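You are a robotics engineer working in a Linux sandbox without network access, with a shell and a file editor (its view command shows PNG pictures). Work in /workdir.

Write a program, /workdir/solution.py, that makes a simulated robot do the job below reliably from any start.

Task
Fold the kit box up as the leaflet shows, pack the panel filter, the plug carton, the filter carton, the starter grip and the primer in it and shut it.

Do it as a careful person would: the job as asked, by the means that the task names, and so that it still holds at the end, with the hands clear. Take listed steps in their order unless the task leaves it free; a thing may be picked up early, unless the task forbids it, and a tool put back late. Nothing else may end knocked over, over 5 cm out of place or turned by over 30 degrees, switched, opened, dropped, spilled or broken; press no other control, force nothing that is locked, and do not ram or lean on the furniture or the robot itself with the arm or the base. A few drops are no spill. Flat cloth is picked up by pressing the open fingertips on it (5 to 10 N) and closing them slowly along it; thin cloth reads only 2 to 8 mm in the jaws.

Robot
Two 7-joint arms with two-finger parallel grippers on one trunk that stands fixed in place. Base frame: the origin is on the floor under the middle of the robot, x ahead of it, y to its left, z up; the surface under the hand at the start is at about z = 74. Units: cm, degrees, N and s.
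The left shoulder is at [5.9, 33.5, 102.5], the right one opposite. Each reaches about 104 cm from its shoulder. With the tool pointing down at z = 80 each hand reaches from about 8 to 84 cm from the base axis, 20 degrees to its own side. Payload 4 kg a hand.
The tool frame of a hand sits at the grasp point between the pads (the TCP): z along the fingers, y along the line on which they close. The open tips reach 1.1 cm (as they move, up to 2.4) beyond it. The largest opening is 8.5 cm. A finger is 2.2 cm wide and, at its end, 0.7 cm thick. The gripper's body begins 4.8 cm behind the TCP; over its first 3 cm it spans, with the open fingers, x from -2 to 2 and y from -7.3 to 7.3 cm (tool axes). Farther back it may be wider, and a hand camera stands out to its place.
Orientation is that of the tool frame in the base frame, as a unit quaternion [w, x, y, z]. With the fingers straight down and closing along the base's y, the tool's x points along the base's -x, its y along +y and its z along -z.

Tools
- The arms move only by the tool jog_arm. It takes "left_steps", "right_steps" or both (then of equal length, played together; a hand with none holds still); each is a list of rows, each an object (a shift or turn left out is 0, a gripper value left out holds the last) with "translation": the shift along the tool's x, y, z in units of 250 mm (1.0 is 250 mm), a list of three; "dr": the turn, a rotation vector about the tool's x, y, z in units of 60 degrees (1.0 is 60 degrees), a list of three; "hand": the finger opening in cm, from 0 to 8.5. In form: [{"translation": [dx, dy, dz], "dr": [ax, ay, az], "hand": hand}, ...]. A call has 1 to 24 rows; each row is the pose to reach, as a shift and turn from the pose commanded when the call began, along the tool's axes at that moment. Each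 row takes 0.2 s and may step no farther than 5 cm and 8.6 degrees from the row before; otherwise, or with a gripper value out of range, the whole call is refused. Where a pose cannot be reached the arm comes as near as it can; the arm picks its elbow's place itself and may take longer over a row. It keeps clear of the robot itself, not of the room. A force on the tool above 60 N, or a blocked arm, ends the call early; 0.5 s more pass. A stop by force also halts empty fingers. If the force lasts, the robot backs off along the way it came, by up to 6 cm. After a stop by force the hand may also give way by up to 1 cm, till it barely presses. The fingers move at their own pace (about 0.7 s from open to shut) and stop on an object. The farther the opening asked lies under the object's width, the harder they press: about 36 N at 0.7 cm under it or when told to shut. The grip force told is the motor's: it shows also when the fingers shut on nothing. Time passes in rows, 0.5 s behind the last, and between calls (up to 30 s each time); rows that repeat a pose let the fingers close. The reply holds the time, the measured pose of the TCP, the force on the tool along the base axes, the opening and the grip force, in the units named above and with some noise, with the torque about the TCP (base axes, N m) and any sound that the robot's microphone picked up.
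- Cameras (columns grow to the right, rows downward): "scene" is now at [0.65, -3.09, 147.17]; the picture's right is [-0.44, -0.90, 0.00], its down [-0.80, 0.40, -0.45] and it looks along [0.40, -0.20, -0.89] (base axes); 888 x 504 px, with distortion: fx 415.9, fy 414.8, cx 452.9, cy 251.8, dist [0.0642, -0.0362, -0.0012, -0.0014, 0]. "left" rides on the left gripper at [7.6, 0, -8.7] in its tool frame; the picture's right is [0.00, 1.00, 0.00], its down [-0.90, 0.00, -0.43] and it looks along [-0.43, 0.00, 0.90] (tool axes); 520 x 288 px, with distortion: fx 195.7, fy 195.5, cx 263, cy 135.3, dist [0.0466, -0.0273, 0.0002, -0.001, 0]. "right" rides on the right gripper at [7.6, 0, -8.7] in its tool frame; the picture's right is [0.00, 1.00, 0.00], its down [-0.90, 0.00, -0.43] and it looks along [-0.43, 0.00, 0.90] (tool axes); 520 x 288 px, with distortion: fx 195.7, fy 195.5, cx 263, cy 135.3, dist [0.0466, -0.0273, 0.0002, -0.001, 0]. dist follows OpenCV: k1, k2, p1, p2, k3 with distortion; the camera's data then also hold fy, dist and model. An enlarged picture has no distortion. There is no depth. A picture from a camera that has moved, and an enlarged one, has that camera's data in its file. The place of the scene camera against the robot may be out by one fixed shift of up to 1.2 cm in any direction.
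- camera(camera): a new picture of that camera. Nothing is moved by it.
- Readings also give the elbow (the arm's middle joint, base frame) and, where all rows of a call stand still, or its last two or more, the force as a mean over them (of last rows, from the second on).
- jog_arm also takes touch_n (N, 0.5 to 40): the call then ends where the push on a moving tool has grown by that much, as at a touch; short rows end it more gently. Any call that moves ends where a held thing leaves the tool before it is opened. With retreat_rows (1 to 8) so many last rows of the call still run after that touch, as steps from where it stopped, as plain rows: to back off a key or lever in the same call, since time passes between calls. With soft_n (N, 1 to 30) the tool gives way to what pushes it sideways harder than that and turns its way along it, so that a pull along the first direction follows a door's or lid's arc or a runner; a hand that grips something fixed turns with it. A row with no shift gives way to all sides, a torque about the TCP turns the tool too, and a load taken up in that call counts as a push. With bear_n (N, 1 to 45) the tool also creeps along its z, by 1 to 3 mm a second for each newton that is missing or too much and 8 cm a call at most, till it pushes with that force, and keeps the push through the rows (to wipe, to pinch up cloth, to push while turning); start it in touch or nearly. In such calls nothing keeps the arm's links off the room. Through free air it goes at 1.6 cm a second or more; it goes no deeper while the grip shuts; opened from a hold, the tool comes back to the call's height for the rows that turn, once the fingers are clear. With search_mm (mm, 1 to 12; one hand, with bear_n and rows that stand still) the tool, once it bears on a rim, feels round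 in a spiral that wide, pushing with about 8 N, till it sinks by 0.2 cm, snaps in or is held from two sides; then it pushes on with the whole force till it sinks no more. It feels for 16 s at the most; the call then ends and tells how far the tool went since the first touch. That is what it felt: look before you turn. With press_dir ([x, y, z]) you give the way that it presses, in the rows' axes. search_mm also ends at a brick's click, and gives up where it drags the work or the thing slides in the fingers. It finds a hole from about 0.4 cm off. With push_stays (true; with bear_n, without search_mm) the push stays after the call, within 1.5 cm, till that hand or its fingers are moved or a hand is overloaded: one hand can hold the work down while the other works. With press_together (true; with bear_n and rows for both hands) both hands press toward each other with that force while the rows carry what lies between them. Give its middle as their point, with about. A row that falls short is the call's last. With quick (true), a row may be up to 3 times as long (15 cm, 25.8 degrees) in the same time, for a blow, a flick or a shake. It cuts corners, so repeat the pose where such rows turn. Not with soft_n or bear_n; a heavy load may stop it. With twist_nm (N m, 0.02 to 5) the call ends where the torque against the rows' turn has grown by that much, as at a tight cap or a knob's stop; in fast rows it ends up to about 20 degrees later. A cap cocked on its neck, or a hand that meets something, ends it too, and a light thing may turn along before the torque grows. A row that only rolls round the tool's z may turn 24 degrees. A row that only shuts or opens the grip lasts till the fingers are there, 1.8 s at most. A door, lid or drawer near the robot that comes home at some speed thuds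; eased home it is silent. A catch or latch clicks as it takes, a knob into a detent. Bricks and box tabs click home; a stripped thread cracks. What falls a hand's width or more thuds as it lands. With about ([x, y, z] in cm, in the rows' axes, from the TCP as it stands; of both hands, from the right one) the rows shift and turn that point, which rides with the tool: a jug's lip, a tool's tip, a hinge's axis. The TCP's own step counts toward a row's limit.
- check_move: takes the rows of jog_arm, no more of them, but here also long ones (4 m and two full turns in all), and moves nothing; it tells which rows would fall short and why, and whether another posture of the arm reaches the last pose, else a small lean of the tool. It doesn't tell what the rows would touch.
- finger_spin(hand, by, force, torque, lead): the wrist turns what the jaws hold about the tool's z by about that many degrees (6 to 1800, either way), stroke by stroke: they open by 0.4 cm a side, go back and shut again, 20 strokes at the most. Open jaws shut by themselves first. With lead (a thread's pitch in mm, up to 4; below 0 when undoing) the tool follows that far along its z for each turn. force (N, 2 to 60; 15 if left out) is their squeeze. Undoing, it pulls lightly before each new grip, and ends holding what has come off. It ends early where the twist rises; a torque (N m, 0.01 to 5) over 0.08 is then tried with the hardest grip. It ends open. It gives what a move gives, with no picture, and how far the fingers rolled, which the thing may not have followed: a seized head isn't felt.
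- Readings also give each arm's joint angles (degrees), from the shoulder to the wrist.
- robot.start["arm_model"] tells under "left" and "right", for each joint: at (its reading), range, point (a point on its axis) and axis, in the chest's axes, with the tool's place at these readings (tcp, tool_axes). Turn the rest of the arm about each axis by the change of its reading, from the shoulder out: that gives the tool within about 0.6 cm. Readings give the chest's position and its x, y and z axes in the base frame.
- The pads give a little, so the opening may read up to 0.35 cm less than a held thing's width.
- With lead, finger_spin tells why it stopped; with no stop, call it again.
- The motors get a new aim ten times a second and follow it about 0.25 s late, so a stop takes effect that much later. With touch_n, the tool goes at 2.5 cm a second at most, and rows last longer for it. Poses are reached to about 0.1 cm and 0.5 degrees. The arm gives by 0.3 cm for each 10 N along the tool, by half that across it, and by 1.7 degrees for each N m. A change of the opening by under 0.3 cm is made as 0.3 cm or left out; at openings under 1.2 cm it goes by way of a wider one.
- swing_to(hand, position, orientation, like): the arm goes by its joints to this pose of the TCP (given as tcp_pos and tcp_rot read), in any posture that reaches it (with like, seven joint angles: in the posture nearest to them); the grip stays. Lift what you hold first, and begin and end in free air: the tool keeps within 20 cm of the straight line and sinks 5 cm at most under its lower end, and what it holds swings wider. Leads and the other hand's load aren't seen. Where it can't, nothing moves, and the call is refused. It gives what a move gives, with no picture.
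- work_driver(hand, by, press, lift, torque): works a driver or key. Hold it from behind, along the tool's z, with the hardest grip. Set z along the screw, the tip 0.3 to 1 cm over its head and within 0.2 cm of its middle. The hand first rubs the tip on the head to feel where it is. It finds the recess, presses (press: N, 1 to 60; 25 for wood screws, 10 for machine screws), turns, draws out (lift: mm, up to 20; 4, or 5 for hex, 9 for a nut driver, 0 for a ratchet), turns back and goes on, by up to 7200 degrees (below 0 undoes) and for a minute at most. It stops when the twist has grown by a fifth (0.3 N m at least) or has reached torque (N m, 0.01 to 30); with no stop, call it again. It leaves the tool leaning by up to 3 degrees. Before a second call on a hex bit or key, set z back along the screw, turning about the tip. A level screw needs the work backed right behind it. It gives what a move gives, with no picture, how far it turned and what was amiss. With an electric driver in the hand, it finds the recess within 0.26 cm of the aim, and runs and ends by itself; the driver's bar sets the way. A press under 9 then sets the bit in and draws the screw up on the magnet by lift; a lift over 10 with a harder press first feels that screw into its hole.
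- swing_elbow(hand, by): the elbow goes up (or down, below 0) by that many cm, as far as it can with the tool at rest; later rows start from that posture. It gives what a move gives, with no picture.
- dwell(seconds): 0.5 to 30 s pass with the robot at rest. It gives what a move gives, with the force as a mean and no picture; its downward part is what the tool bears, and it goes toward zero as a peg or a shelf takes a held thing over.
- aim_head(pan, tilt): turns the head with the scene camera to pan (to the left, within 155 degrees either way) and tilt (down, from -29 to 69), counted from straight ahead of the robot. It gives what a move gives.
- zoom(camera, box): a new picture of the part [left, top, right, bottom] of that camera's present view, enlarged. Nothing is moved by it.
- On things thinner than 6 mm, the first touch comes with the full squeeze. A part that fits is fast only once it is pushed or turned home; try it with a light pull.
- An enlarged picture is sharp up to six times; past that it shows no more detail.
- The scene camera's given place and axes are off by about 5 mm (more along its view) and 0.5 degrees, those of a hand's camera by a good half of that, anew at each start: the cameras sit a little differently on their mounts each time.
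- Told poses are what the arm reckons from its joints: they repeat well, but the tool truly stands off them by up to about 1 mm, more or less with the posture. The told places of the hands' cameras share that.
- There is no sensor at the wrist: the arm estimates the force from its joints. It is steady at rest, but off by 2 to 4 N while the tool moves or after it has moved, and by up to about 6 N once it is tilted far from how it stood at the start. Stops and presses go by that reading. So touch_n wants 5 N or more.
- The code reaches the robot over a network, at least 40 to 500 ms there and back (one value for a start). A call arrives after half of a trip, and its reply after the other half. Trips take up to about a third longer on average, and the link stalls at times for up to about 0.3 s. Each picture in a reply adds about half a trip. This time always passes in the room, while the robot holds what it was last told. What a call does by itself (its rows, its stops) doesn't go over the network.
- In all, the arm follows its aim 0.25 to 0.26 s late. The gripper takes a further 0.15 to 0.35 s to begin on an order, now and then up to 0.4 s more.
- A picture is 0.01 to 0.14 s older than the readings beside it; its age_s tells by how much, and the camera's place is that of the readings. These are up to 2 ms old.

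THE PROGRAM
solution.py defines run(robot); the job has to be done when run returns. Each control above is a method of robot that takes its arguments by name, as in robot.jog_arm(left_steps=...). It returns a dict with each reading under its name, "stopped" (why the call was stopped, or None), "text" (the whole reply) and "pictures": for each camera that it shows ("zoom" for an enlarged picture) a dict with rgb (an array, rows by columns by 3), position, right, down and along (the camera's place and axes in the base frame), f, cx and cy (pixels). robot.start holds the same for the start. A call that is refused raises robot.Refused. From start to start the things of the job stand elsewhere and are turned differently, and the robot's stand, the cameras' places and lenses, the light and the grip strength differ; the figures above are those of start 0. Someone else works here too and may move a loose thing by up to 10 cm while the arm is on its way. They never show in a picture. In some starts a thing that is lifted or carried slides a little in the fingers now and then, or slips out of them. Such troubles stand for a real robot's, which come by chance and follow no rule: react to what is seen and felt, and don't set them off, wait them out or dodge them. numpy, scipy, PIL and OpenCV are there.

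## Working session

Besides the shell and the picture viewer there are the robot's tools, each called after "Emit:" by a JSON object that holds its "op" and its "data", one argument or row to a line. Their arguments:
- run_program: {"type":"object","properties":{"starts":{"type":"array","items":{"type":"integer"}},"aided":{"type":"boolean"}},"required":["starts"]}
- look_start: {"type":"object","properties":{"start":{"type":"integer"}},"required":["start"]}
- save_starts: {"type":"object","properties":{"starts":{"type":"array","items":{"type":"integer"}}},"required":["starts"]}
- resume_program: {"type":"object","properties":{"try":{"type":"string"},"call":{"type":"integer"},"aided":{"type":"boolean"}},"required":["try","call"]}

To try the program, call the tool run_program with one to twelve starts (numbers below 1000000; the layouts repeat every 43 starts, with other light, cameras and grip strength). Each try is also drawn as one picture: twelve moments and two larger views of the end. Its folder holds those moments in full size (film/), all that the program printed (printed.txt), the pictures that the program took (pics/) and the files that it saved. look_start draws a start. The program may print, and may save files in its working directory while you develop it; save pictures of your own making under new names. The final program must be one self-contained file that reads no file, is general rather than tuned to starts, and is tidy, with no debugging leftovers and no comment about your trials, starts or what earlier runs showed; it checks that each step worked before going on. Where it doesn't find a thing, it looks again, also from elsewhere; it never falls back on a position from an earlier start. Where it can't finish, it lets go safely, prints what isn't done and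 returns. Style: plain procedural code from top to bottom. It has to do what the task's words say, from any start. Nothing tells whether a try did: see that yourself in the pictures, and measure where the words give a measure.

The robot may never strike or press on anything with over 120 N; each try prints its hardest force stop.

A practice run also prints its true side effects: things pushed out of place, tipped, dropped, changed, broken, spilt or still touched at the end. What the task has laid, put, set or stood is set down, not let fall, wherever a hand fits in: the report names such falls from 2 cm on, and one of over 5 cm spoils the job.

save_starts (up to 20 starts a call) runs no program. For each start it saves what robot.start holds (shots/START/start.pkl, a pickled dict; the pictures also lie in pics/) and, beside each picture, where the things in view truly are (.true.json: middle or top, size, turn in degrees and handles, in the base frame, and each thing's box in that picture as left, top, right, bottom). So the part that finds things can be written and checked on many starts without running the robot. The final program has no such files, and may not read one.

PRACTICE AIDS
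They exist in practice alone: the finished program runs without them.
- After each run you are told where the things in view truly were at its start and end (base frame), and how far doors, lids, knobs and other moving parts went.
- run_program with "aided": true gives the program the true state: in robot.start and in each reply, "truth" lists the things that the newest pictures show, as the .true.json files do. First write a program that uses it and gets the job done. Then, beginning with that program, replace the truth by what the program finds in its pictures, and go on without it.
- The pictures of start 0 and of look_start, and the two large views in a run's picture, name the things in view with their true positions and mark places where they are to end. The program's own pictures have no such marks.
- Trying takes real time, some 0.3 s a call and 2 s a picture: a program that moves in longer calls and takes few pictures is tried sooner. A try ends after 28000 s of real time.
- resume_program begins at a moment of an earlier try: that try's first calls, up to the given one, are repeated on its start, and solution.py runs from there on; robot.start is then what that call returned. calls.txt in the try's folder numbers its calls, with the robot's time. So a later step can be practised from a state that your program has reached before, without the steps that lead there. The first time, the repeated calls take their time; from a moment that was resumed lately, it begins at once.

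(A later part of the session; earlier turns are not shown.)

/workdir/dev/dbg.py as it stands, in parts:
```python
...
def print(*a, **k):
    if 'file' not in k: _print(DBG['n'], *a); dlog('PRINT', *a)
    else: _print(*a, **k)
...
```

```bash
cd /workdir && cat dev/f2_vis.py && cat mk && cat sm && cat tmp/lay.txt | head -50
```

```text
# ---------------------------------------------------------------- pictures

def placed(picture, error):
    """The picture with its camera's place corrected by a mount error (shift and turn, own axes)."""
    axes = unit([picture['right'], picture['down'], picture['along']]).T
    return {**picture, 'eye': picture['position'] + axes @ error[:3],
            'axes': axes @ Rotation.from_rotvec(error[3:6], degrees=True).as_matrix()}


def prepared(picture, camera):
    """Add the camera's corrected place, what the arms hide, and the colours against the table's."""
    picture = {**placed(picture, known['mounts'][camera]), 'camera': camera}
    picture['hidden'] = hidden_by_arms(picture)
    logs = np.log(cv2.GaussianBlur(picture['rgb'].astype(np.float32), (0, 0), 0.7) + 4)
    if camera not in known['greys']:
        bench = at_height(around([(35, -45), (85, -45), (85, 45), (35, 45)], 2)[0], TABLE)
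        seen = logs[(painted(picture, [bench]) > 0) & ~picture['hidden']]
        warmth = seen[:, 0] - seen[:, 2]
        known['greys'][camera] = np.median(seen[warmth < np.percentile(warmth, 15) + 0.2], 0)
    logs = logs - known['greys'][camera]
    picture['warmth'] = logs[..., 0] - logs[..., 2]
    picture['green'] = logs[..., 1] - (logs[..., 0] + logs[..., 2]) / 2
    picture['light'] = logs.mean(-1)
    picture['card'] = np.clip((picture['warmth'] - 0.08) / 0.24, 0, 1) * (picture['warmth'] < 0.8)
    return picture


def project(picture, points):
    local = (np.asarray(points, float) - picture['eye']) @ picture['axes']
    depth = np.maximum(local[..., 2], 0.5)
    x, y = local[..., 0] / depth, local[..., 1] / depth
    if picture.get('dist') is not None:
        k1, k2, p1, p2, k3 = picture['dist']
        r2 = np.minimum(x * x + y * y, 2.6)
        gain = 1 + k1 * r2 + k2 * r2 ** 2 + k3 * r2 ** 3
        x, y = (x * gain + 2 * p1 * x * y + p2 * (r2 + 2 * x * x),
                y * gain + 2 * p2 * x * y + p1 * (r2 + 2 * y * y))
    return np.stack([picture['cx'] + picture['f'] * x, picture['cy'] + picture.get('fy', picture['f']) * y], -1)


def sample(layer, pixels, outside=0.0):
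    return map_coordinates(np.asarray(layer, np.float32), [pixels[..., 1], pixels[..., 0]], order=1, cval=outside)


def painted(picture, polygons):
    """A mask of these polygons in space as the picture would show them."""
    mask = np.zeros(picture['rgb'].shape[:2], np.uint8)
    for polygon in polygons:
        cv2.fillPoly(mask, [np.round(np.clip(project(picture, polygon), -4e3, 4e3) * 8).astype(np.int32)], 1, shift=3)
    return mask


def hidden_by_arms(picture):
    """A mask of the arms, each taken as a chain of balls."""
    mask = np.zeros(picture['rgb'].shape[:2], np.uint8)
    for hand in SIDE:
        tool, elbow = measured(hand), known['reading'][hand + '_elbow']
        balls = finger_balls(opening(hand))
        if picture['camera'] != hand:
            arm = np.vstack([balls_along(carry(tool, [0, 0, -31]), elbow, 7), balls_along(elbow, shoulder(hand), 7)])
            balls = np.vstack([balls, HAND_BALLS, np.column_stack([carry(np.linalg.inv(tool), arm[:, :3]), arm[:, 3]])])
        centres = carry(tool, balls[:, :3])
        depths = (centres - picture['eye']) @ picture['axes'][:, 2]
        for pixel, depth, radius in zip(project(picture, centres), depths, balls[:, 3] * 1.1 + 0.3):
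            if depth > radius:
                cv2.circle(mask, tuple(int(v) for v in pixel), int(radius * picture['f'] / depth), 1, -1)
    return mask > 0


def look(camera):
    reply = note(known['robot'].camera(camera=camera))
    known['views'][camera] = {key: value for key, value in reply['pictures'][camera].items() if key != 'rgb'}
    return prepared(reply['pictures'][camera], camera)


def look_closer(points):
    """An enlarged picture from the scene camera that holds these points."""
    view = known['views']['scene']
    pixels = project(placed(view, known['mounts']['scene']), points)
    middle = (pixels.max(0) + pixels.min(0)) / 2
    half = max(np.ptp(pixels[:, 0]) / 1.76, np.ptp(pixels[:, 1])) / 2 * np.array([1.76, 1])
    low, high = np.maximum(middle - half, 0), np.minimum(middle + half, known['scene size'])
    reply = note(known['robot'].zoom(camera='scene', box=[int(v) for v in (*low, *high)]))
    return prepared(reply['pictures']['zoom'], 'scene')


def top_view(picture, layer, xs, ys, z):
    """A layer of the picture laid out on the level plane z; rows run along x, columns along y."""
    grid = np.stack(np.broadcast_arrays(xs[:, None], ys[None, :], z), -1)
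    return sample(layer, project(picture, grid))


# ---------------------------------------------------------------- finding the box

def box_faces(place, folds):
    frames = panel_frames(place, folds)
    faces = []
    for name, panel in PANELS.items():
        low, high = (carry(frames[name], at_height(panel[3], z)) for z in (0, CARD))
        faces += [low, high] + [[low[i - 1], low[i], high[i], high[i - 1]] for i in range(len(low))]
    return faces


def card_votes(picture):
    return np.where(picture['hidden'], 0, 2 * picture['card'] - 1).astype(np.float32)


def search_box(picture, folds, yaws):
    """The place at which the box's shadow figure covers the most card and the least else."""
    step, half = 0.4, 90
    xs, ys = np.arange(-6, 116, step), np.arange(-76, 76, step)
    votes = top_view(picture, card_votes(picture), xs, ys, TABLE)
    around_here = known.get('box', (50, 0))
    best = (-np.inf, None)
    for yaw in yaws:
        figure = np.zeros((2 * half + 1, 2 * half + 1), np.uint8)
        for face in box_faces([*around_here[:2], yaw], folds):
            rays = np.array(face) - picture['eye']
            spots = picture['eye'] + rays * (TABLE - picture['eye'][2]) / rays[:, 2:]
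            cv2.fillPoly(figure, [np.round((spots[:, :2] - around_here[:2]) / step + half)[:, ::-1].astype(np.int32)], 1)
        fringe = cv2.dilate(figure, np.ones((9, 9), np.uint8))
        scores = cv2.matchTemplate(votes, 2 * figure.astype(np.float32) - fringe, cv2.TM_CCORR)
        i, j = np.unravel_index(scores.argmax(), scores.shape)
        if scores[i, j] > best[0]:
            best = (scores[i, j], np.array([xs[i + half], ys[j + half], yaw]))
    return best[1]


def edge_marks(picture, place, folds, span):
    """Pair the box's outer edges with the card's edges in the picture, up to span cm away.

    Gives the panels, the points on them, the pixels found, the edges' normals, and the share of
    the edges in view that was found.
    """
    frames = panel_frames(place, folds)
    figure = cv2.morphologyEx(painted(picture, box_faces(place, folds)), cv2.MORPH_CLOSE, np.ones((3, 3)))
    names, points, pixels, normals = [], [], [], []
    for name, (rim, directions) in RIMS.items():
        low, high = (project(picture, carry(frames[name], at_height(rim, z))) for z in (0, CARD))
        ahead = project(picture, carry(frames[name], at_height(rim + 0.1 * directions, 0))) - low
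        for turn in (1, -1):
            normal = turn * unit(ahead[:, ::-1] * [1, -1] + 1e-9)
            upper = ((high - low) * normal).sum(1) > 0
            names += [name] * len(rim)
            points.append(at_height(rim, upper * CARD))
            pixels.append(np.where(upper[:, None], high, low))
            normals.append(normal)
    names, points, pixels, normals = np.array(names), np.vstack(points), np.vstack(pixels), np.vstack(normals)
    scale = picture['f'] / np.linalg.norm(frames[None][:3, 3] - picture['eye'])
    steps = np.arange(-round(2 * span * scale) - 6, round(2 * span * scale) + 7) / 2
    lines = pixels[:, None] + steps[:, None] * normals[:, None]
    model = sample(figure, lines)
    outer = (model[:, steps >= 1.5].max(1) < 0.5) & (model[:, steps <= -1.5].min(1) > 0.5)
    outer &= sample(picture['hidden'], lines, 1).max(1) == 0
    card = sample(picture['card'], lines)
    offsets = (card.sum(1) - len(steps) / 2) / 2
    mismatch = np.abs(card - (steps < offsets[:, None])).sum(1) / 2
    found = outer & (card[:, :3].min(1) > 0.7) & (card[:, -3:].max(1) < 0.3) & (mismatch < 1.5 + 0.1 * span * scale)
    pixels = pixels + offsets[:, None] * normals
    return names[found], points[found], pixels[found], normals[found], found.sum() / max(outer.sum(), 1)


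def edge_errors(picture, place, folds, marks):
    names, points, pixels, normals, _ = marks
    frames = panel_frames(place, folds)
    spots = np.zeros_like(points)
    for name in set(names):
        spots[names == name] = carry(frames[name], points[names == name])
    return ((project(picture, spots) - pixels) * normals).sum(1)


def calibrate(pictures, place):
    """Fit the flat blank's place and the three cameras' mount errors to all these pictures at once."""
    cameras = list(known['mounts'])
    doubts = np.array([[0.8 if camera == 'scene' else 0.3] * 3 + [0.5 if camera == 'scene' else 0.3] * 3 + [1]
                       for camera in cameras])

    def corrected(values):
        errors = dict(zip(cameras, values[3:].reshape(doubts.shape)))
        return [(placed(p, errors[p['camera']]), errors[p['camera']][6]) for p in pictures]

    def misfit(values):
        return np.concatenate([edge_errors(p, values[:3], {}, m) + blur for (p, blur), m in zip(corrected(values), marks)]
                              + [values[3:] / doubts.ravel()])

    values = np.r_[place, np.zeros(doubts.size)]
    for span in (4, 3, 2, 1, 0.5, 0.4):
        marks = [edge_marks(p, values[:3], {}, span) for p, _ in corrected(values)]
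        values = least_squares(misfit, values, loss='soft_l1').x
    if min(m[4] for m in marks) < 0.7 or np.median(np.abs(misfit(values))) > 0.6:
        raise RuntimeError('the pictures of the blank do not agree')
    known['box'] = values[:3]
    known['mounts'] = dict(zip(cameras, values[3:].reshape(doubts.shape)[:, :6]))


def fit_box(picture, place, folds):
    """Refine the box's place; the folds that are not flat may give a little. Also tells how well it fits."""
    loose = [name for name, angle in folds.items() if angle]
    start = values = np.r_[place, [folds[name] for name in loose]]
    doubts = np.r_[1, 1, 4, np.full(len(loose), 1.5)]

    def bent(values):
        return {**folds, **dict(zip(loose, values[3:]))}

    def misfit(values):
        return np.append(edge_errors(picture, values[:3], bent(values), marks), (values - start) / doubts)

    for span in (1.5, 0.8, 0.4):
        marks = edge_marks(picture, values[:3], bent(values), span)
        values = least_squares(misfit, values, loss='soft_l1', x_scale=doubts, max_nfev=8).x
    return values[:3], marks[4] * min(1, len(marks[0]) / 40)


def fold_scores(picture, name, choices):
    """How well each choice of folds explains the card's outline and a panel's dark cut edges."""
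    middle = carry(panel_frames(known['box'], known['folds'])[name], [*np.mean(PANELS[name][3], 0), 0])
    scale = picture['f'] / np.linalg.norm(middle - picture['eye'])
    size = 2 * round(0.35 * scale) + 1
    cuts = cv2.morphologyEx(picture['light'].astype(np.float32), cv2.MORPH_BLACKHAT, np.ones((size, size)))
    cuts = cv2.GaussianBlur(np.minimum(cuts, 0.5) * ~picture['hidden'] * (picture['card'] > 0.5), (0, 0), 0.1 * scale)
    votes = card_votes(picture)
    scores = []
    for choice in choices:
        folds = {**known['folds'], **choice}
        rim = carry(panel_frames(known['box'], folds)[name], at_height(RIMS[name][0], CARD / 2))
        scores.append((votes * painted(picture, box_faces(known['box'], folds))).sum() / scale ** 2
                      + 2 * sample(cuts, project(picture, rim)).sum())
    return np.array(scores)


def fit_folds(pictures, name, choices):
    known['folds'].update(choices[sum(fold_scores(picture, name, choices) for picture in pictures).argmax()])
    return known['folds'][name]


def fold_angle(pictures, name, low, high):
    """How far a panel stands in these pictures; it is also remembered."""
    return fit_folds(pictures, name, [{name: angle} for angle in range(low, high + 1, 2)])


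def box_points(margin=0.0):
    """Points all over the box, and as far round it as the margin."""
    frames = panel_frames(known['box'], known['folds'])
    points = np.vstack([carry(frames[name], at_height(between(rim.mean(0), rim[::skip], size), CARD / 2))
                        for name, (rim, _) in RIMS.items() for size, skip in ((1, 1), (0.66, 3), (0.33, 6))])
    shifts = {(dx, dy, 0) for dx in (-margin, margin) for dy in (-margin, margin)}
    return np.vstack([points + shift for shift in shifts])


def locate_box():
    """Measure where the box is now. Gives the picture."""
    picture = look_closer(box_points(4))
    place, fit = fit_box(picture, known['box'], known['folds'])
    if fit < 0.5:
        known['box'] = search_box(look('scene'), known['folds'], known['box'][2] + np.arange(-45, 46, 3))
        picture = look_closer(box_points(4))
        place, fit = fit_box(picture, known['box'], known['folds'])
    if fit < 0.4:
        raise RuntimeError('the box is not seen as it should be')
    known['box'] = place
    return picture


#!/usr/bin/env python3
# ./mk final | ./mk [from=RUN_START:CALL:STEP] [stop=N] [tries=N] [with=dev/x.py]
import sys,pickle,glob,base64,py_compile
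o=dict(a.split('=') if '=' in a else (a,1) for a in sys.argv[1:])
s=''.join(open(f).read() for f in sorted(glob.glob('/workdir/dev/f[0-9]_*.py')))
if 'final' not in o:
    d=open('/workdir/dev/dbg.py').read()
    if 'from' in o:
        r,n,k=o['from'].split(':'); st=pickle.load(open(glob.glob(f'/workdir/runs/{r}/**/states.pkl',recursive=True)[0],'rb'))
        kn=pickle.loads(st['snaps'][int(n)]); kn['leaflet']=st['leaflet']
        d=d.replace('RESUME = None',f"RESUME={{'n':{n},'step':{k},'known':pickle.loads(base64.b64decode({base64.b64encode(pickle.dumps(kn))!r}))}}")
    if 'stop' in o: d=d.replace('STOP = None',f"STOP = {o['stop']}")
    if 'tries' in o: d=d.replace('TRIES = 4',f"TRIES = {o['tries']}")
    s+=d+(open(o['with']).read() if 'with' in o else '')
open('/workdir/solution.py','w').write(s); py_compile.compile('/workdir/solution.py',doraise=True)
#!/bin/bash
# short digest of runs: troubles, placements, odd stops
for d in /workdir/runs/$1*; do echo "## $(basename $d)"; grep -E "PRINT|PLACE|TXT|False|missed" $d/log.txt | grep -v "heard: click, click\|force on the tool changed" | cut -c1-170 | sed 's/\.0\b//g; s/; the commanded pose.*//'; done
0 c[55.  -4.2] +4 reach [61 66 60 65] front x 37/37  pane[-20, 18] plug[-19, -22] filt[22, 4] star[34, -21] prim[-25, 3]
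1 c[46.1  0.9] +8 reach [50 55 55 59] front x 27/28  pane[-21, 9] plug[-24, 32] filt[24, 5] star[23, -14] prim[-24, 2]
2 c[54.  11.9] +6 reach [55 60 66 71] front x 35/36  pane[-30, -2] plug[-29, -17] filt[25, 6] star[22, -12] prim[-21, 14]
3 c[53.9  1.5] -32 reach [67 70 52 57] front x 34/39  pane[-21, -20] plug[-11, -28] filt[25, -4] star[21, 21] prim[-21, 7]
4 c[42.8 16.9] -13 reach [48 51 55 60] front x 23/25  pane[-21, 0] plug[-19, -11] filt[38, -2] star[32, 12] prim[-10, 32]
5 c[47.2  8.2] +9 reach [48 53 59 64] front x 28/30  pane[-22, 7] plug[-23, -2] filt[26, -4] star[36, -10] prim[-28, -10]
6 c[52.3  0.2] -4 reach [59 64 57 62] front x 34/35  pane[-22, -6] plug[-37, -14] filt[32, 10] star[22, -4] prim[-28, 0]
7 c[47.8 11.4] -23 reach [56 59 53 59] front x 28/31  pane[-23, 6] plug[-9, -26] filt[29, 13] star[29, -1] prim[-19, -4]
8 c[51.6  1.3] -8 reach [59 63 56 61] front x 33/34  pane[-13, -20] plug[-27, -14] filt[21, -10] star[23, 2] prim[-33, 15]
9 c[49.   0.2] +32 reach [47 52 63 66] front x 29/34  pane[-28, 13] plug[-27, -1] filt[30, -6] star[12, -27] prim[-23, 8]
10 c[48.   0.8] -16 reach [58 62 50 55] front x 28/31  pane[-29, -9] plug[-19, -20] filt[21, -8] star[30, 2] prim[-22, 20]
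11 c[57.2 14.4] +12 reach [57 61 72 77] front x 38/40  pane[-39, -6] plug[-31, -16] filt[20, -18] star[24, -6] prim[-19, -11]
12 c[45.2  2.3] +7 reach [49 54 54 59] front x 26/28  pane[-21, -4] plug[-21, 7] filt[25, -16] star[24, 21] prim[-26, -13]
13 c[56.  -5.2] +24 reach [57 63 66 69] front x 36/40  pane[-31, -10] plug[-21, -13] filt[24, -23] star[1, -26] prim[-26, 4]
14 c[52.1  1. ] -13 reach [61 65 55 60] front x 33/35  pane[-22, -14] plug[-30, -3] filt[22, -13] star[31, 7] prim[-22, -21]
15 c[50.6  5.1] +7 reach [53 58 60 65] front x 32/33  pane[-28, 11] plug[-20, -5] filt[24, -14] star[40, -8] prim[-28, 24]
16 c[43.1 -1. ] -1 reach [50 55 49 54] front x 25/25  pane[-21, -16] plug[-35, 0] filt[25, -10] star[21, 1] prim[-20, 20]
17 c[53.1 10.1] -19 reach [61 64 58 63] front x 33/36  pane[23, -8] plug[-21, 13] filt[34, 13] star[22, 3] prim[-22, -3]
18 c[55.4  5. ] -16 reach [63 67 59 64] front x 36/38  pane[-24, 13] plug[-26, -14] filt[23, -8] star[25, 11] prim[-19, 0]
19 c[56.7 12.8] +2 reach [59 63 68 73] front x 39/39  pane[-20, -23] plug[3, -26] filt[38, -25] star[23, -2] prim[-24, 6]
```

```bash
cd /workdir && ls runs | tail -12 && cat dev/dbg.py && grep -n "out of reach\|blocked" runs/051*/log.txt | cut -c1-420 | head -20
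```

```text
048_start13
049_start11
049_start13
049_start4
049_start9
050_start11
050_start9
051_start12
051_start16
051_start19
051_start4
051_start7


# ================= development harness (not part of the final program)
import pickle, copy, time, base64, sys
RESUME = None
STOP = None
TRIES = 4
DBG = {'n': 0, 'snaps': {}, 'truth': {}, 'fresh': {}, 'k': 0, 'log': open('log.txt', 'w'), 'jlog': open('joints.txt', 'w')}
def dlog(*a): print(DBG['n'], *a, file=DBG['log'], flush=True)
def r1(v, d=1): return np.round(np.asarray(v, float), d).tolist()
def short(n): return ''.join(w[0] for w in n.split())
def snap(): return copy.deepcopy({k: v for k, v in known.items() if k not in ('robot', 'reading')})
class Proxy:
    def __init__(s, robot): s.r = robot; s.start = robot.start; s.Refused = robot.Refused
    def __getattr__(s, k):
        def f(**kw):
            DBG['snaps'][DBG['n']] = pickle.dumps({a: b for a, b in snap().items() if a != 'leaflet'}); DBG['n'] += 1
            r = getattr(s.r, k)(**kw)
            if r.get('pictures'):
                DBG['fresh'] = {t['name']: t for t in r.get('truth') or []}; DBG['truth'].update(DBG['fresh'])
            ex = [l for l in r['text'].split('\n') if l.startswith(('stopped', 'heard')) or 'out of reach' in l]
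            if ex: dlog('  TXT', ' / '.join(ex)[:260])
            if k == 'swing_to' or k == 'jog_arm' and 'box' not in known: print(DBG['n'], k, *[f"{h[0]} {r1(r[h + '_tcp_pos'], 0)} j{r1(r[h + '_joint angles'], 0)} e{r1(r[h + '_elbow'], 0)}" for h in SIDE], file=DBG['jlog'], flush=True)
            if k == 'jog_arm' and 'box' in known:
                known['reading'] = r; st = [f.name for f in __import__('traceback').extract_stack()]
                who = [x for x in st if x not in ('f', 'move', 'move_both', 'w', '<module>')][-2:]
                print(DBG['n'], '/'.join(who), *[f"{h[0]} {r1(r[h + '_tcp_pos'], 0)} h{heading(h, measured(h)[:3, :3]):.0f} j{r1(r[h + '_joint angles'], 0)} e{r1(r[h + '_elbow'], 0)}" for h in SIDE if h + '_steps' in kw], file=DBG['jlog'], flush=True)
                dlog('   .', '/'.join(who), *[f"{h[0]}{r1(fingertip(h))} F{r1(force(h), 0)} w{r[h + '_grip_width']}/{r[h + '_finger_force']:.0f}" for h in SIDE if h + '_steps' in kw or h in known['holding']])
            return r
        return f
def tfolds(): return {n[8:].replace('left lid wing', 'left wing').replace('right lid wing', 'right wing').replace('lid flap', 'flap'): t['now'] for n, t in DBG['fresh'].items() if 'now' in t}
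def keep(tag, picture, **more):
    DBG['k'] += 1; name = f"v{DBG['n']:03d}_{DBG['k']}_{tag}"
    raw = {k: v for k, v in picture.items() if k not in ('rgb', 'warmth', 'green', 'light', 'card', 'hidden')}
    pickle.dump(dict(picture=raw, png=cv2.imencode('.png', picture['rgb'])[1], known={a: b for a, b in snap().items() if a != 'leaflet'},
                     reading={k: v for k, v in known['reading'].items() if k.startswith(('left_', 'right_'))}, truth=DBG['fresh'], **more), open(name + '.pkl', 'wb'))
def wrap(name, after):
    g = globals()[name]
    def w(*a, **k):
        r = g(*a, **k); after(r, *a, **k); return r
    globals()[name] = w
def _loc(pic):
    b = DBG['fresh'].get('kit box'); o = f"LOC {r1(known['box'])}"
    if b:
        c = carry(panel_frames(known['box'], known['folds'])['floor'], [0, 0, .15])
        o += f" err{r1(c - b['centre'])} yaw{known['box'][2] - b['yaw']:.1f} | " + ' '.join(f"{short(n)}={a:.0f}" for n, a in tfolds().items() if abs(a) > 1.5)
    dlog(o)
wrap('locate_box', _loc)
wrap('fit_box', lambda r, p, place, folds: (keep('fit', p, place=place), dlog(f'   fit {r[1]:.2f}') if r[1] < 0.8 else 0))
DBG['each'] = []
wrap('fold_scores', lambda r, p, n, angles: (DBG['each'].append(f"{p['camera']}:{list(angles[r.argmax()].values())}"), keep('ang', p, name=n, angles=angles)))
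wrap('fit_folds', lambda r, ps, n, c: (dlog(f"ANG {n} {r} true {tfolds().get(n)}", *DBG['each']), DBG['each'].clear()))
def _part(r, p, n, z=0):
    t = DBG['fresh'].get(n)
    if DBG.get('lastpic') != DBG['n']: DBG['lastpic'] = DBG['n']; keep('parts', p)
    if r is None:
        if t and p['camera'] == 'scene': dlog('PART', n, 'missed in scene')
        elif t and np.linalg.norm(np.array(t['centre'][:2]) - measured(p['camera'])[:2, 3]) < 6: dlog('PART', n, 'missed under hand')
    elif t:
        e = np.linalg.norm(r[:2] - t['centre'][:2]); a = 0 if n == 'primer' else (r[2] - t['yaw'] + 90) % 180 - 90
        if e > 0.25 or abs(a) > 2.5: dlog(f"PART {n} {p['camera']} err {e:.2f} {a:.1f} tilt {t['tilt']}")
wrap('find_part', _part)
wrap("choose_place", lambda r, st, b: dlog('PLACE', r1(known['box']), '->', r1(r[0]), [str(x) for x in r[1]], 'edge', known['edge']))
wrap('plan_grasp', lambda r, n, l=False: dlog('GRASP', n, r and (r[0], r1(r[1][:3, 3]), round(heading(r[0], r[1][:3, :3])), r1(r[1][:3, 2], 2), r[2], r[3])))
wrap('in_hand', lambda r, h, n, held: dlog('HELD', n, r, *(lambda t: [r1(carry(np.linalg.inv(measured(h)), t['centre']) - carry(held, [0, 0, PARTS[n][2] / 2])), t['tilt']] if t else [])(DBG['fresh'].get(n))))
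wrap('well_packed', lambda r, n: dlog('PACKED', n, r, r1(in_box(known['parts'][n]))))
wrap('calibrate', lambda r, p, pl: dlog('CAL', {c: r1(v, 2) for c, v in known['mounts'].items()}))
_print = print
def print(*a, **k):
    if 'file' not in k: _print(DBG['n'], *a); dlog('PRINT', *a)
    else: _print(*a, **k)
def run(robot):
    p = Proxy(robot); begin(p); first = 0
    def step_of(i, what, step):
        def s():
            DBG['tries'] = DBG.get('tries', {}); DBG['tries'][i] = DBG['tries'].get(i, 0) + 1
            if DBG['tries'][i] > TRIES: raise SystemExit
            dlog('=== STEP', i, what, f"t={known['reading'].get('t', 0):.0f}"); known['step'] = i; step()
        return what, s
    try:
        if RESUME:
            if 'left_tcp_pos' not in robot.start: known['reading'] = robot.dwell(seconds=0.5); DBG['n'] += 1
            known.update(RESUME['known']); DBG['n'] += RESUME['n']; first = RESUME['step']
        if 'custom' in globals(): custom()
        else: work_through([step_of(i, *s) for i, s in enumerate(STEPS)][first:STOP])
    except SystemExit: print('stopped by harness')
    finally:
        DBG['snaps'][DBG['n']] = pickle.dumps({a: b for a, b in snap().items() if a != 'leaflet'})
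        pickle.dump({'snaps': DBG['snaps'], 'leaflet': known['leaflet']}, open('states.pkl', 'wb')); print(f"end t={known['reading'].get('t', 0):.0f}")
runs/051_start12/log.txt:162:149   TXT left hand out of reach, approached as far as the arm can: row 7 (row 7: the arm would meet the robot's body; short by 0.5 cm and 0.0 degrees)
runs/051_start12/log.txt:164:149 PRINT Trouble on the way to roll the front wall in: a pose is out of reach.
runs/051_start12/log.txt:165:150   TXT stopped in row 1 (left hand): the arm was blocked (arm near the robot's body); the commanded pose is now the measured one
runs/051_start12/log.txt:167:150 PRINT Trouble letting go: stopped in row 1 (left hand): the arm was blocked (arm near the robot's body); the commanded pose is now the measured one.
runs/051_start16/log.txt:157:149   TXT left hand out of reach, approached as far as the arm can: row 8 (row 8: the arm would meet the robot's body; short by 0.5 cm and 0.0 degrees)
runs/051_start16/log.txt:159:149 PRINT Trouble on the way to roll the front wall in: a pose is out of reach.
runs/051_start16/log.txt:160:150   TXT stopped in row 1 (left hand): the arm was blocked (arm near the robot's body); the commanded pose is now the measured one
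runs/051_start16/log.txt:162:150 PRINT Trouble letting go: stopped in row 1 (left hand): the arm was blocked (arm near the robot's body); the commanded pose is now the measured one.
runs/051_start16/log.txt:174:160   TXT stopped in row 1 (left hand): the arm was blocked (arm near the robot's body); the commanded pose is now the measured one
runs/051_start16/log.txt:176:160 PRINT Trouble on the way to roll the front wall in: stopped in row 1 (left hand): the arm was blocked (arm near the robot's body); the commanded pose is now the measured one.
runs/051_start16/log.txt:177:161   TXT stopped in row 1 (left hand): the arm was blocked (arm near the robot's body); the commanded pose is now the measured one
runs/051_start16/log.txt:179:161 PRINT Trouble letting go: stopped in row 1 (left hand): the arm was blocked (arm near the robot's body); the commanded pose is now the measured one.
runs/051_start16/log.txt:191:171   TXT stopped in row 1 (left hand): the arm was blocked (arm near the robot's body); the commanded pose is now the measured one
runs/051_start16/log.txt:193:171 PRINT Trouble on the way to roll the front wall in: stopped in row 1 (left hand): the arm was blocked (arm near the robot's body); the commanded pose is now the measured one.
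runs/051_start16/log.txt:194:172   TXT stopped in row 1 (left hand): the arm was blocked (arm near the robot's body); the commanded pose is now the measured one
runs/051_start16/log.txt:196:172 PRINT Trouble letting go: stopped in row 1 (left hand): the arm was blocked (arm near the robot's body); the commanded pose is now the measured one.
runs/051_start4/log.txt:171:159   TXT left hand out of reach, approached as far as the arm can: row 8 (row 8: joint 4 at its end (1 is at the shoulder); short by 3.2 cm and 4.0 degrees)
runs/051_start4/log.txt:173:159 PRINT Trouble on the way to roll the front wall in: a pose is out of reach.
runs/051_start4/log.txt:186:170   TXT left hand out of reach, approached as far as the arm can: row 10 (row 10: joint 4 at its end (1 is at the shoulder); short by 1.8 cm and 4.0 degrees)
runs/051_start4/log.txt:188:170 PRINT Trouble on the way to roll the front wall in: a pose is out of reach.
```

```bash
cd /workdir && sed -n 165,205p runs/051_start4/log.txt | cut -c1-220; echo; grep -n "^1[45][0-9] " runs/051_start16/joints.txt | cut -c1-220 | head -20; echo; grep -n "^1[45][0-9] " runs/051_start19/joints.txt | grep roll | cut -c1-220 | head
```

```text
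154    . fold_front_wall/lift_front_wall l[-0.1, -11.8, 4.6] F[-1.0, -3.0, 2.0] w0.28/27 r[2.5, 3.0, 0.8] F[-0.0, 3.0, 25.0] w0.0/22
155    . lift_front_wall/grip l[-0.1, -11.6, 4.7] F[-1.0, -1.0, 0.0] w4.47/0 r[2.5, 3.0, 0.8] F[-0.0, 3.0, 24.0] w0.0/22
156    . fold_front_wall/lift_front_wall l[0.0, -10.4, 10.6] F[-0.0, -1.0, -2.0] w4.47/0 r[2.5, 3.0, 0.8] F[-0.0, 3.0, 25.0] w0.0/22
157    . fold_front_wall/park l[-24.1, -6.0, 15.8] F[-0.0, -0.0, 0.0] w4.47/0 r[2.5, 3.0, 0.8] F[-0.0, 3.0, 25.0] w0.0/22
158 LOC [47.9, 14.5, -100.7] err[0.1, 0.0, 0.1] yaw-0.7 | rbe=81 rs=78 rfe=83 lbe=86 fw=25 ls=77 lfe=84 iw=72
158 ANG front wall 26 true 25.2 scene:[26]
159   TXT left hand out of reach, approached as far as the arm can: row 8 (row 8: joint 4 at its end (1 is at the shoulder); short by 3.2 cm and 4.0 degrees)
159    . roll_front_wall/travel l[-3.0, -9.8, 11.0] F[0.0, 1.0, 0.0] w8.47/0 r[2.5, 3.1, 0.8] F[-0.0, 3.0, 25.0] w0.0/22
159 PRINT Trouble on the way to roll the front wall in: a pose is out of reach.
160    . let_go/park l[-36.6, -13.8, 19.8] F[-1.0, 1.0, 1.0] w8.47/0 r[2.5, 3.1, 0.8] F[-0.0, 3.0, 25.0] w0.0/22
161    . let_go/park r[67.8, 5.6, 18.1] F[-1.0, -1.0, 0.0] w0.0/25
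161 === STEP 3 roll the front wall in t=355
162 LOC [47.6, 14.3, -100.7] err[0.1, 0.0, -0.0] yaw-0.7 | lfe=84 ls=77 lbe=86 iw=72 wt=6 fw=25
163    . hold/travel r[2.8, 2.3, 8.1] F[-0.0, -1.0, -0.0] w0.0/26
164 LOC [47.5, 14.3, -100.7] err[0.0, 0.0, -0.0] yaw-0.7 | rbe=81 rs=78 rfe=83 lbe=86 fw=25 iw=72 ls=77 lfe=84
165    . fold_front_wall/hold r[2.9, 2.3, 0.8] F[4.0, -3.0, 19.0] w0.0/22
166    . fold_front_wall/hold r[2.9, 2.3, 0.8] F[12.0, -6.0, 42.0] w0.0/22
167    . fold_front_wall/hold r[2.9, 2.3, 0.8] F[1.0, 0.0, 38.0] w0.0/22
168    . fold_front_wall/hold r[2.9, 2.3, 0.8] F[6.0, -1.0, 44.0] w0.0/22
169 LOC [47.6, 14.4, -100.6] err[0.0, 0.0, 0.1] yaw-0.6 | rbe=81 rs=78 rfe=83 fw=25 lbe=86 ls=77 iw=72 wt=6
169 ANG front wall 24 true 25.0 scene:[24]
170   TXT left hand out of reach, approached as far as the arm can: row 10 (row 10: joint 4 at its end (1 is at the shoulder); short by 1.8 cm and 4.0 degrees)
170    . roll_front_wall/travel l[-8.5, -11.0, 11.8] F[-0.0, 1.0, -1.0] w8.47/0 r[3.0, 2.2, 0.8] F[5.0, -1.0, 44.0] w0.0/22
170 PRINT Trouble on the way to roll the front wall in: a pose is out of reach.
171    . let_go/park l[-36.7, -13.7, 20.0] F[-0.0, -0.0, -0.0] w8.47/0 r[3.0, 2.2, 0.8] F[5.0, -1.0, 44.0] w0.0/22
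172    . let_go/park r[67.5, 5.5, 17.3] F[0.0, 0.0, 1.0] w0.0/26
172 === STEP 3 roll the front wall in t=381
173 LOC [47.3, 14.2, -100.5] err[0.0, -0.1, -0.0] yaw-0.5 | lfe=84 ls=77 lbe=86 iw=72 wt=6 fw=25
174    . hold/travel r[2.7, 2.4, 6.9] F[-0.0, -2.0, -0.0] w0.0/26
175 LOC [47.3, 14.2, -100.5] err[0.0, -0.1, -0.0] yaw-0.5 | rbe=81 rs=78 rfe=83 lbe=86 fw=25 iw=72 ls=77 lfe=84
176    . fold_front_wall/hold r[2.7, 2.4, 0.8] F[9.0, -5.0, 38.0] w0.0/21
177   TXT stopped in row 4 (right hand): the force on the tool passed its limit at 62 N (the readings are from after the stop); the commanded pose is now the measured one
177    . fold_front_wall/hold r[2.7, 2.5, 0.9] F[1.0, -0.0, 4.0] w0.0/22
177 PRINT Trouble on the way to roll the front wall in: stopped in row 4 (right hand): the force on the tool passed its limit at 62 N (the readings are from after the stop); the commanded pose is now the measured one.
178    . let_go/park l[-36.9, -13.3, 20.0] F[0.0, -0.0, -1.0] w8.47/0
179    . let_go/park r[67.2, 6.1, 18.6] F[-0.0, -1.0, 0.0] w0.0/26
179 PRINT stopped by harness
179 PRINT end t=397

104:140 fold_front_wall/lift_front_wall l [40.0, 1.0, 83.0] h270 j[47.0, 53.0, 26.0, 76.0, -32.0, 83.0, -104.0] e[29.0, 9.0, 128.0]
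105:141 fold_front_wall/lift_front_wall l [37.0, 1.0, 81.0] h270 j[59.0, 44.0, 30.0, 95.0, -32.0, 61.0, -104.0] e[22.0, 8.0, 132.0]
106:142 lift_front_wall/grip l [37.0, 1.0, 81.0] h270 j[59.0, 44.0, 30.0, 96.0, -32.0, 60.0, -104.0] e[22.0, 8.0, 132.0]
107:143 fold_front_wall/lift_front_wall l [38.0, 1.0, 87.0] h270 j[59.0, 40.0, 32.0, 91.0, -28.0, 68.0, -107.0] e[21.0, 10.0, 135.0]
108:144 fold_front_wall/park l [42.0, 25.0, 92.0] h250 j[40.0, 19.0, 35.0, 113.0, -14.0, 52.0, -68.0] e[17.0, 24.0, 142.0]
109:146 roll_front_wall/travel l [37.0, 1.0, 84.0] h270 j[99.0, 39.0, 51.0, 123.0, -16.0, 14.0, -135.0] e[2.0, 6.0, 135.0]
110:147 fold_front_wall/roll_front_wall l [38.0, 1.0, 78.0] h270 j[91.0, 46.0, 41.0, 124.0, -20.0, 4.0, -134.0] e[6.0, 2.0, 131.0]
111:148 fold_front_wall/roll_front_wall l [43.0, 1.0, 82.0] h269 j[93.0, 47.0, 48.0, 122.0, -19.0, 3.0, -132.0] e[5.0, 2.0, 131.0]
112:149 fold_front_wall/roll_front_wall l [42.0, 1.0, 81.0] h269 j[95.0, 47.0, 48.0, 124.0, 3.0, 2.0, -155.0] e[4.0, 2.0, 131.0]
113:150 let_go/park l [42.0, 1.0, 81.0] h269 j[95.0, 46.0, 48.0, 124.0, 2.0, 3.0, -155.0] e[4.0, 2.0, 131.0]
114:152 hold/travel r [52.0, -3.0, 86.0] h272 j[20.0, 38.0, 6.0, 100.0, -53.0, 44.0, -68.0] e[31.0, -25.0, 135.0]
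115:154 fold_front_wall/hold r [54.0, -3.0, 77.0] h272 j[16.0, 49.0, 1.0, 98.0, -59.0, 38.0, -58.0] e[37.0, -24.0, 130.0]
116:155 fold_front_wall/hold r [54.0, -3.0, 77.0] h272 j[16.0, 50.0, 0.0, 98.0, -60.0, 37.0, -57.0] e[37.0, -25.0, 130.0]
117:156 fold_front_wall/hold r [54.0, -3.0, 77.0] h272 j[15.0, 50.0, -0.0, 99.0, -61.0, 36.0, -55.0] e[37.0, -25.0, 130.0]
118:157 fold_front_wall/hold r [54.0, -3.0, 77.0] h272 j[15.0, 50.0, -1.0, 100.0, -62.0, 35.0, -54.0] e[37.0, -26.0, 130.0]

109:146 roll_front_wall/travel l [42.0, 16.0, 84.0] h260 j[46.0, 24.0, 16.0, 142.0, -22.0, -13.0, -90.0] e[18.0, 21.0, 141.0]
110:147 fold_front_wall/roll_front_wall l [42.0, 16.0, 78.0] h260 j[38.0, 37.0, 6.0, 143.0, -16.0, -28.0, -97.0] e[26.0, 18.0, 136.0]
111:148 fold_front_wall/roll_front_wall l [48.0, 15.0, 82.0] h259 j[39.0, 34.0, 10.0, 139.0, -16.0, -29.0, -96.0] e[25.0, 19.0, 137.0]
112:149 fold_front_wall/roll_front_wall l [45.0, 16.0, 81.0] h259 j[40.0, 34.0, 9.0, 144.0, -16.0, -34.0, -96.0] e[25.0, 18.0, 137.0]
113:150 fold_front_wall/roll_front_wall l [47.0, 15.0, 82.0] h260 j[38.0, 30.0, 13.0, 131.0, -16.0, -4.0, -92.0] e[23.0, 20.0, 139.0]
114:151 fold_front_wall/roll_front_wall r [55.0, 10.0, 77.0] h280 j[21.0, 54.0, -16.0, 90.0, -41.0, 19.0, -91.0] e[38.0, -21.0, 127.0]
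115:152 fold_front_wall/roll_front_wall l [47.0, 15.0, 80.0] h260 j[36.0, 31.0, 13.0, 126.0, -16.0, 5.0, -91.0] e[24.0, 20.0, 138.0]
116:153 fold_front_wall/roll_front_wall l [47.0, 15.0, 79.0] h259 j[33.0, 37.0, 13.0, 110.0, -14.0, 30.0, -90.0] e[28.0, 20.0, 136.0]
117:154 fold_front_wall/roll_front_wall l [47.0, 15.0, 79.0] h259 j[32.0, 39.0, 13.0, 107.0, -14.0, 36.0, -90.0] e[29.0, 19.0, 135.0]
118:155 fold_front_wall/roll_front_wall l [46.0, 15.0, 78.0] h260 j[32.0, 39.0, 13.0, 108.0, -14.0, 35.0, -90.0] e[28.0, 19.0, 135.0]
```

```bash
cd /workdir; ls dev tmp | head -100
```

```text
dev:
c1.py
dbg.py
e1.py
e2.py
e3.py
f1_head.py
f2_vis.py
f3_parts.py
f4_move.py
f5_pack.py
f6_job.py
geo.py
lib0.py
model.py
mont.py
off.py
rect.py
tray.py

tmp:
c.py
lay.py
lay.txt
m1.png
m2.png
o.png
o1.png
r.png
t1.py
t2.py
t3.py
t4.py
t5.py
t6.py
t7.py
t8.py
t9.py
```

```bash
cd /workdir && for d in runs/0{49,50,51}*; do if [ -f $d/joints.txt ]; then echo "## $d $(grep -m1 'ANG front wall 2' -B1 $d/log.txt | grep LOC | cut -c1-40)"; grep "roll_front_wall" $d/joints.txt | sed -n '1p;4p;9p' | cut -d' ' -f1,3- | sed 's/\.0\b//g'; fi; done; cat ed.py; cat lg
```

```text
## runs/050_start11 124 LOC [53.4, 12.7, -84.5] err[0.1, 0.1
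146 l [43, 12, 84] h275 j[78, 33, 44, 132, -13, 2, -125] e[11, 11, 138]
149 l [46, 12, 81] h275 j[75, 41, 40, 133, -19, -12, -123] e[14, 6, 134]
154 l [48, 12, 79] h274 j[35, 40, 13, 103, -14, 38, -108] e[29, 18, 134]
## runs/050_start9 124 LOC [48.4, 0.5, -80.1] err[-0.0, 0.1
146 r [38, -1, 84] h260 j[91, 34, 43, 128, -7, 4, -131] e[6, -9, 137]
149 r [41, -1, 81] h259 j[90, 43, 42, 129, -13, -10, -128] e[7, -4, 133]
154 r [43, -0, 80] h260 j[49, 40, 12, 98, -10, 40, -112] e[24, -13, 134]
## runs/051_start12 145 LOC [47.7, 2.5, -86.3] err[0.0, -0.0
146 l [37, 2, 84] h274 j[100, 39, 51, 123, -10, 15, -144] e[2, 6, 135]
149 l [42, 2, 82] h273 j[94, 46, 48, 123, 9, 5, -164] e[4, 2, 131]
173 l [45, 2, 81] h272 j[63, 38, 23, 111, -1, 20, -136] e[19, 10, 136]
## runs/051_start16 124 LOC [47.8, 0.6, -89.9] err[-0.1, 0.0
146 l [37, 1, 84] h270 j[99, 39, 51, 123, -16, 14, -135] e[2, 6, 135]
149 l [42, 1, 81] h269 j[95, 47, 48, 124, 3, 2, -155] e[4, 2, 131]
## runs/051_start19 124 LOC [52.6, 14.3, -100.0] err[0.1, -0
146 l [42, 16, 84] h260 j[46, 24, 16, 142, -22, -13, -90] e[18, 21, 141]
149 l [45, 16, 81] h259 j[40, 34, 9, 144, -16, -34, -96] e[25, 18, 137]
154 l [47, 15, 79] h259 j[32, 39, 13, 107, -14, 36, -90] e[29, 19, 135]
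## runs/051_start4 158 LOC [47.9, 14.5, -100.7] err[0.1, 0.
159 l [38, 19, 86] h258 j[46, 15, 19, 145, -37, -6, -70] e[14, 25, 143]
## runs/051_start7 158 LOC [47.5, 10.6, -100.4] err[0.2, -0
159 l [37, 13, 84] h260 j[75, 25, 34, 145, -19, -11, -106] e[11, 16, 141]
162 l [40, 12, 81] h259 j[15, 46, -48, 145, -60, -63, -63] e[35, 26, 132]
import glob,re,sys
def rep(a,b,n=1):
    hits=[f for f in sorted(glob.glob('/workdir/dev/f[0-9]_*.py'))+['/workdir/dev/dbg.py'] if a in open(f).read()]
    assert len(hits)==1 and (open(hits[0]).read().count(a)==1 or n==0),(hits,a[:80])
    s=open(hits[0]).read(); open(hits[0],'w').write(s.replace(a,b))
def fn(name,new):
    "replace a whole top-level function (new may hold several, or be empty)"
    for f in sorted(glob.glob('/workdir/dev/f[0-9]_*.py')):
        s=open(f).read(); m=re.search(r'^def %s\(.*?(?=\n\n\n|\n*\Z)'%name,s,re.S|re.M)
        if m:
            open(f,'w').write(s[:m.start()]+new.strip('\n')+s[m.end():] if new else s[:m.start()]+s[m.end()+3:]); return
    raise SystemExit('no '+name)
#!/bin/bash
# ./lg RUN [all]: show a run's log
f=$(ls -d /workdir/runs/$1*|head -1)/log.txt
if [ "$2" = all ]; then cut -c1-230 $f | sed 's/\.0\b//g'; elif [ -n "$2" ]; then awk -v a=$2 -v b=${3:-9999} '$1>=a && $1<=b' $f | cut -c1-230 | sed 's/\.0\b//g'; else grep -v '   \. ' $f | cut -c1-230| sed 's/\.0\b//g'; fi
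```

```bash
cd /workdir && python3 - <<'E'
import re,glob,numpy as np
for d in sorted(glob.glob('runs/05[01]*')):
    rows=[]
    for l in open(d+'/joints.txt'):
        for m in re.finditer(r'([lr]) \[([^\]]*)\] h(-?\d+) j\[([^\]]*)\] e\[([^\]]*)\]',l):
            p=eval(m[2]);j=eval(m[4])
            if abs(p[1])>50: rows.append((m[1],l.split()[0],j))
    for h in 'lr':
        J=np.array([r[2] for r in rows if r[0]==h])
        if len(J): print(d[5:],h,len(J),J.min(0).astype(int).tolist(),J.max(0).astype(int).tolist())
E
grep swing_to runs/051_start19/joints.txt | cut -c1-250
```

```text
050_start11 l 15 [-43, 19, -17, 102, -12, 29, 24] [-8, 39, 30, 112, 6, 60, 140]
050_start11 r 9 [-44, 19, -19, 102, 0, 58, 22] [-30, 20, 0, 103, 7, 59, 36]
050_start9 l 11 [-47, 19, -22, 102, -4, 58, 24] [-22, 20, 11, 103, 9, 59, 101]
050_start9 r 11 [-41, 19, -14, 103, -11, 58, 24] [-8, 20, 29, 103, 6, 60, 99]
051_start12 l 7 [-41, 19, -14, 102, -8, 58, 25] [-15, 20, 20, 103, 5, 59, 38]
051_start12 r 7 [-44, 19, -19, 102, -4, 58, 23] [-22, 20, 10, 103, 7, 59, 44]
051_start16 l 4 [-38, 19, -11, 102, 1, 58, 25] [-32, 19, -3, 103, 4, 59, 30]
051_start16 r 4 [-45, 19, -20, 102, 4, 59, 22] [-39, 20, -12, 102, 8, 59, 25]
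051_start19 l 7 [-45, 18, -20, 102, -13, 58, 23] [-5, 20, 33, 104, 8, 60, 43]
051_start19 r 7 [-47, 19, -23, 102, -2, 58, 21] [-26, 21, 5, 103, 9, 59, 38]
051_start4 l 8 [-45, 19, -21, 102, 0, 58, 23] [-29, 20, 1, 103, 9, 59, 35]
051_start4 r 8 [-40, 19, -14, 102, -1, 57, 24] [-27, 20, 2, 104, 6, 59, 31]
051_start7 l 12 [-77, 20, -106, 101, -131, -100, 24] [-42, 66, -16, 102, 9, 59, 161]
051_start7 r 12 [-46, 19, -22, 102, -8, 59, 21] [-13, 20, 22, 103, 9, 59, 39]
2 swing_to l [38.0, 53.0, 100.0] j[-63.0, 16.0, -40.0, 100.0, 11.0, 67.0, 65.0] e[11.0, 43.0, 143.0] r [40.0, -38.0, 104.0] j[-59.0, 13.0, -61.0, 100.0, 12.0, 74.0, 175.0] e[10.0, -41.0, 144.0]
3 swing_to l [38.0, 53.0, 100.0] j[-63.0, 16.0, -40.0, 100.0, 11.0, 67.0, 65.0] e[11.0, 43.0, 143.0] r [38.0, -53.0, 100.0] j[-64.0, 16.0, -40.0, 100.0, 12.0, 67.0, 65.0] e[10.0, -44.0, 143.0]
```

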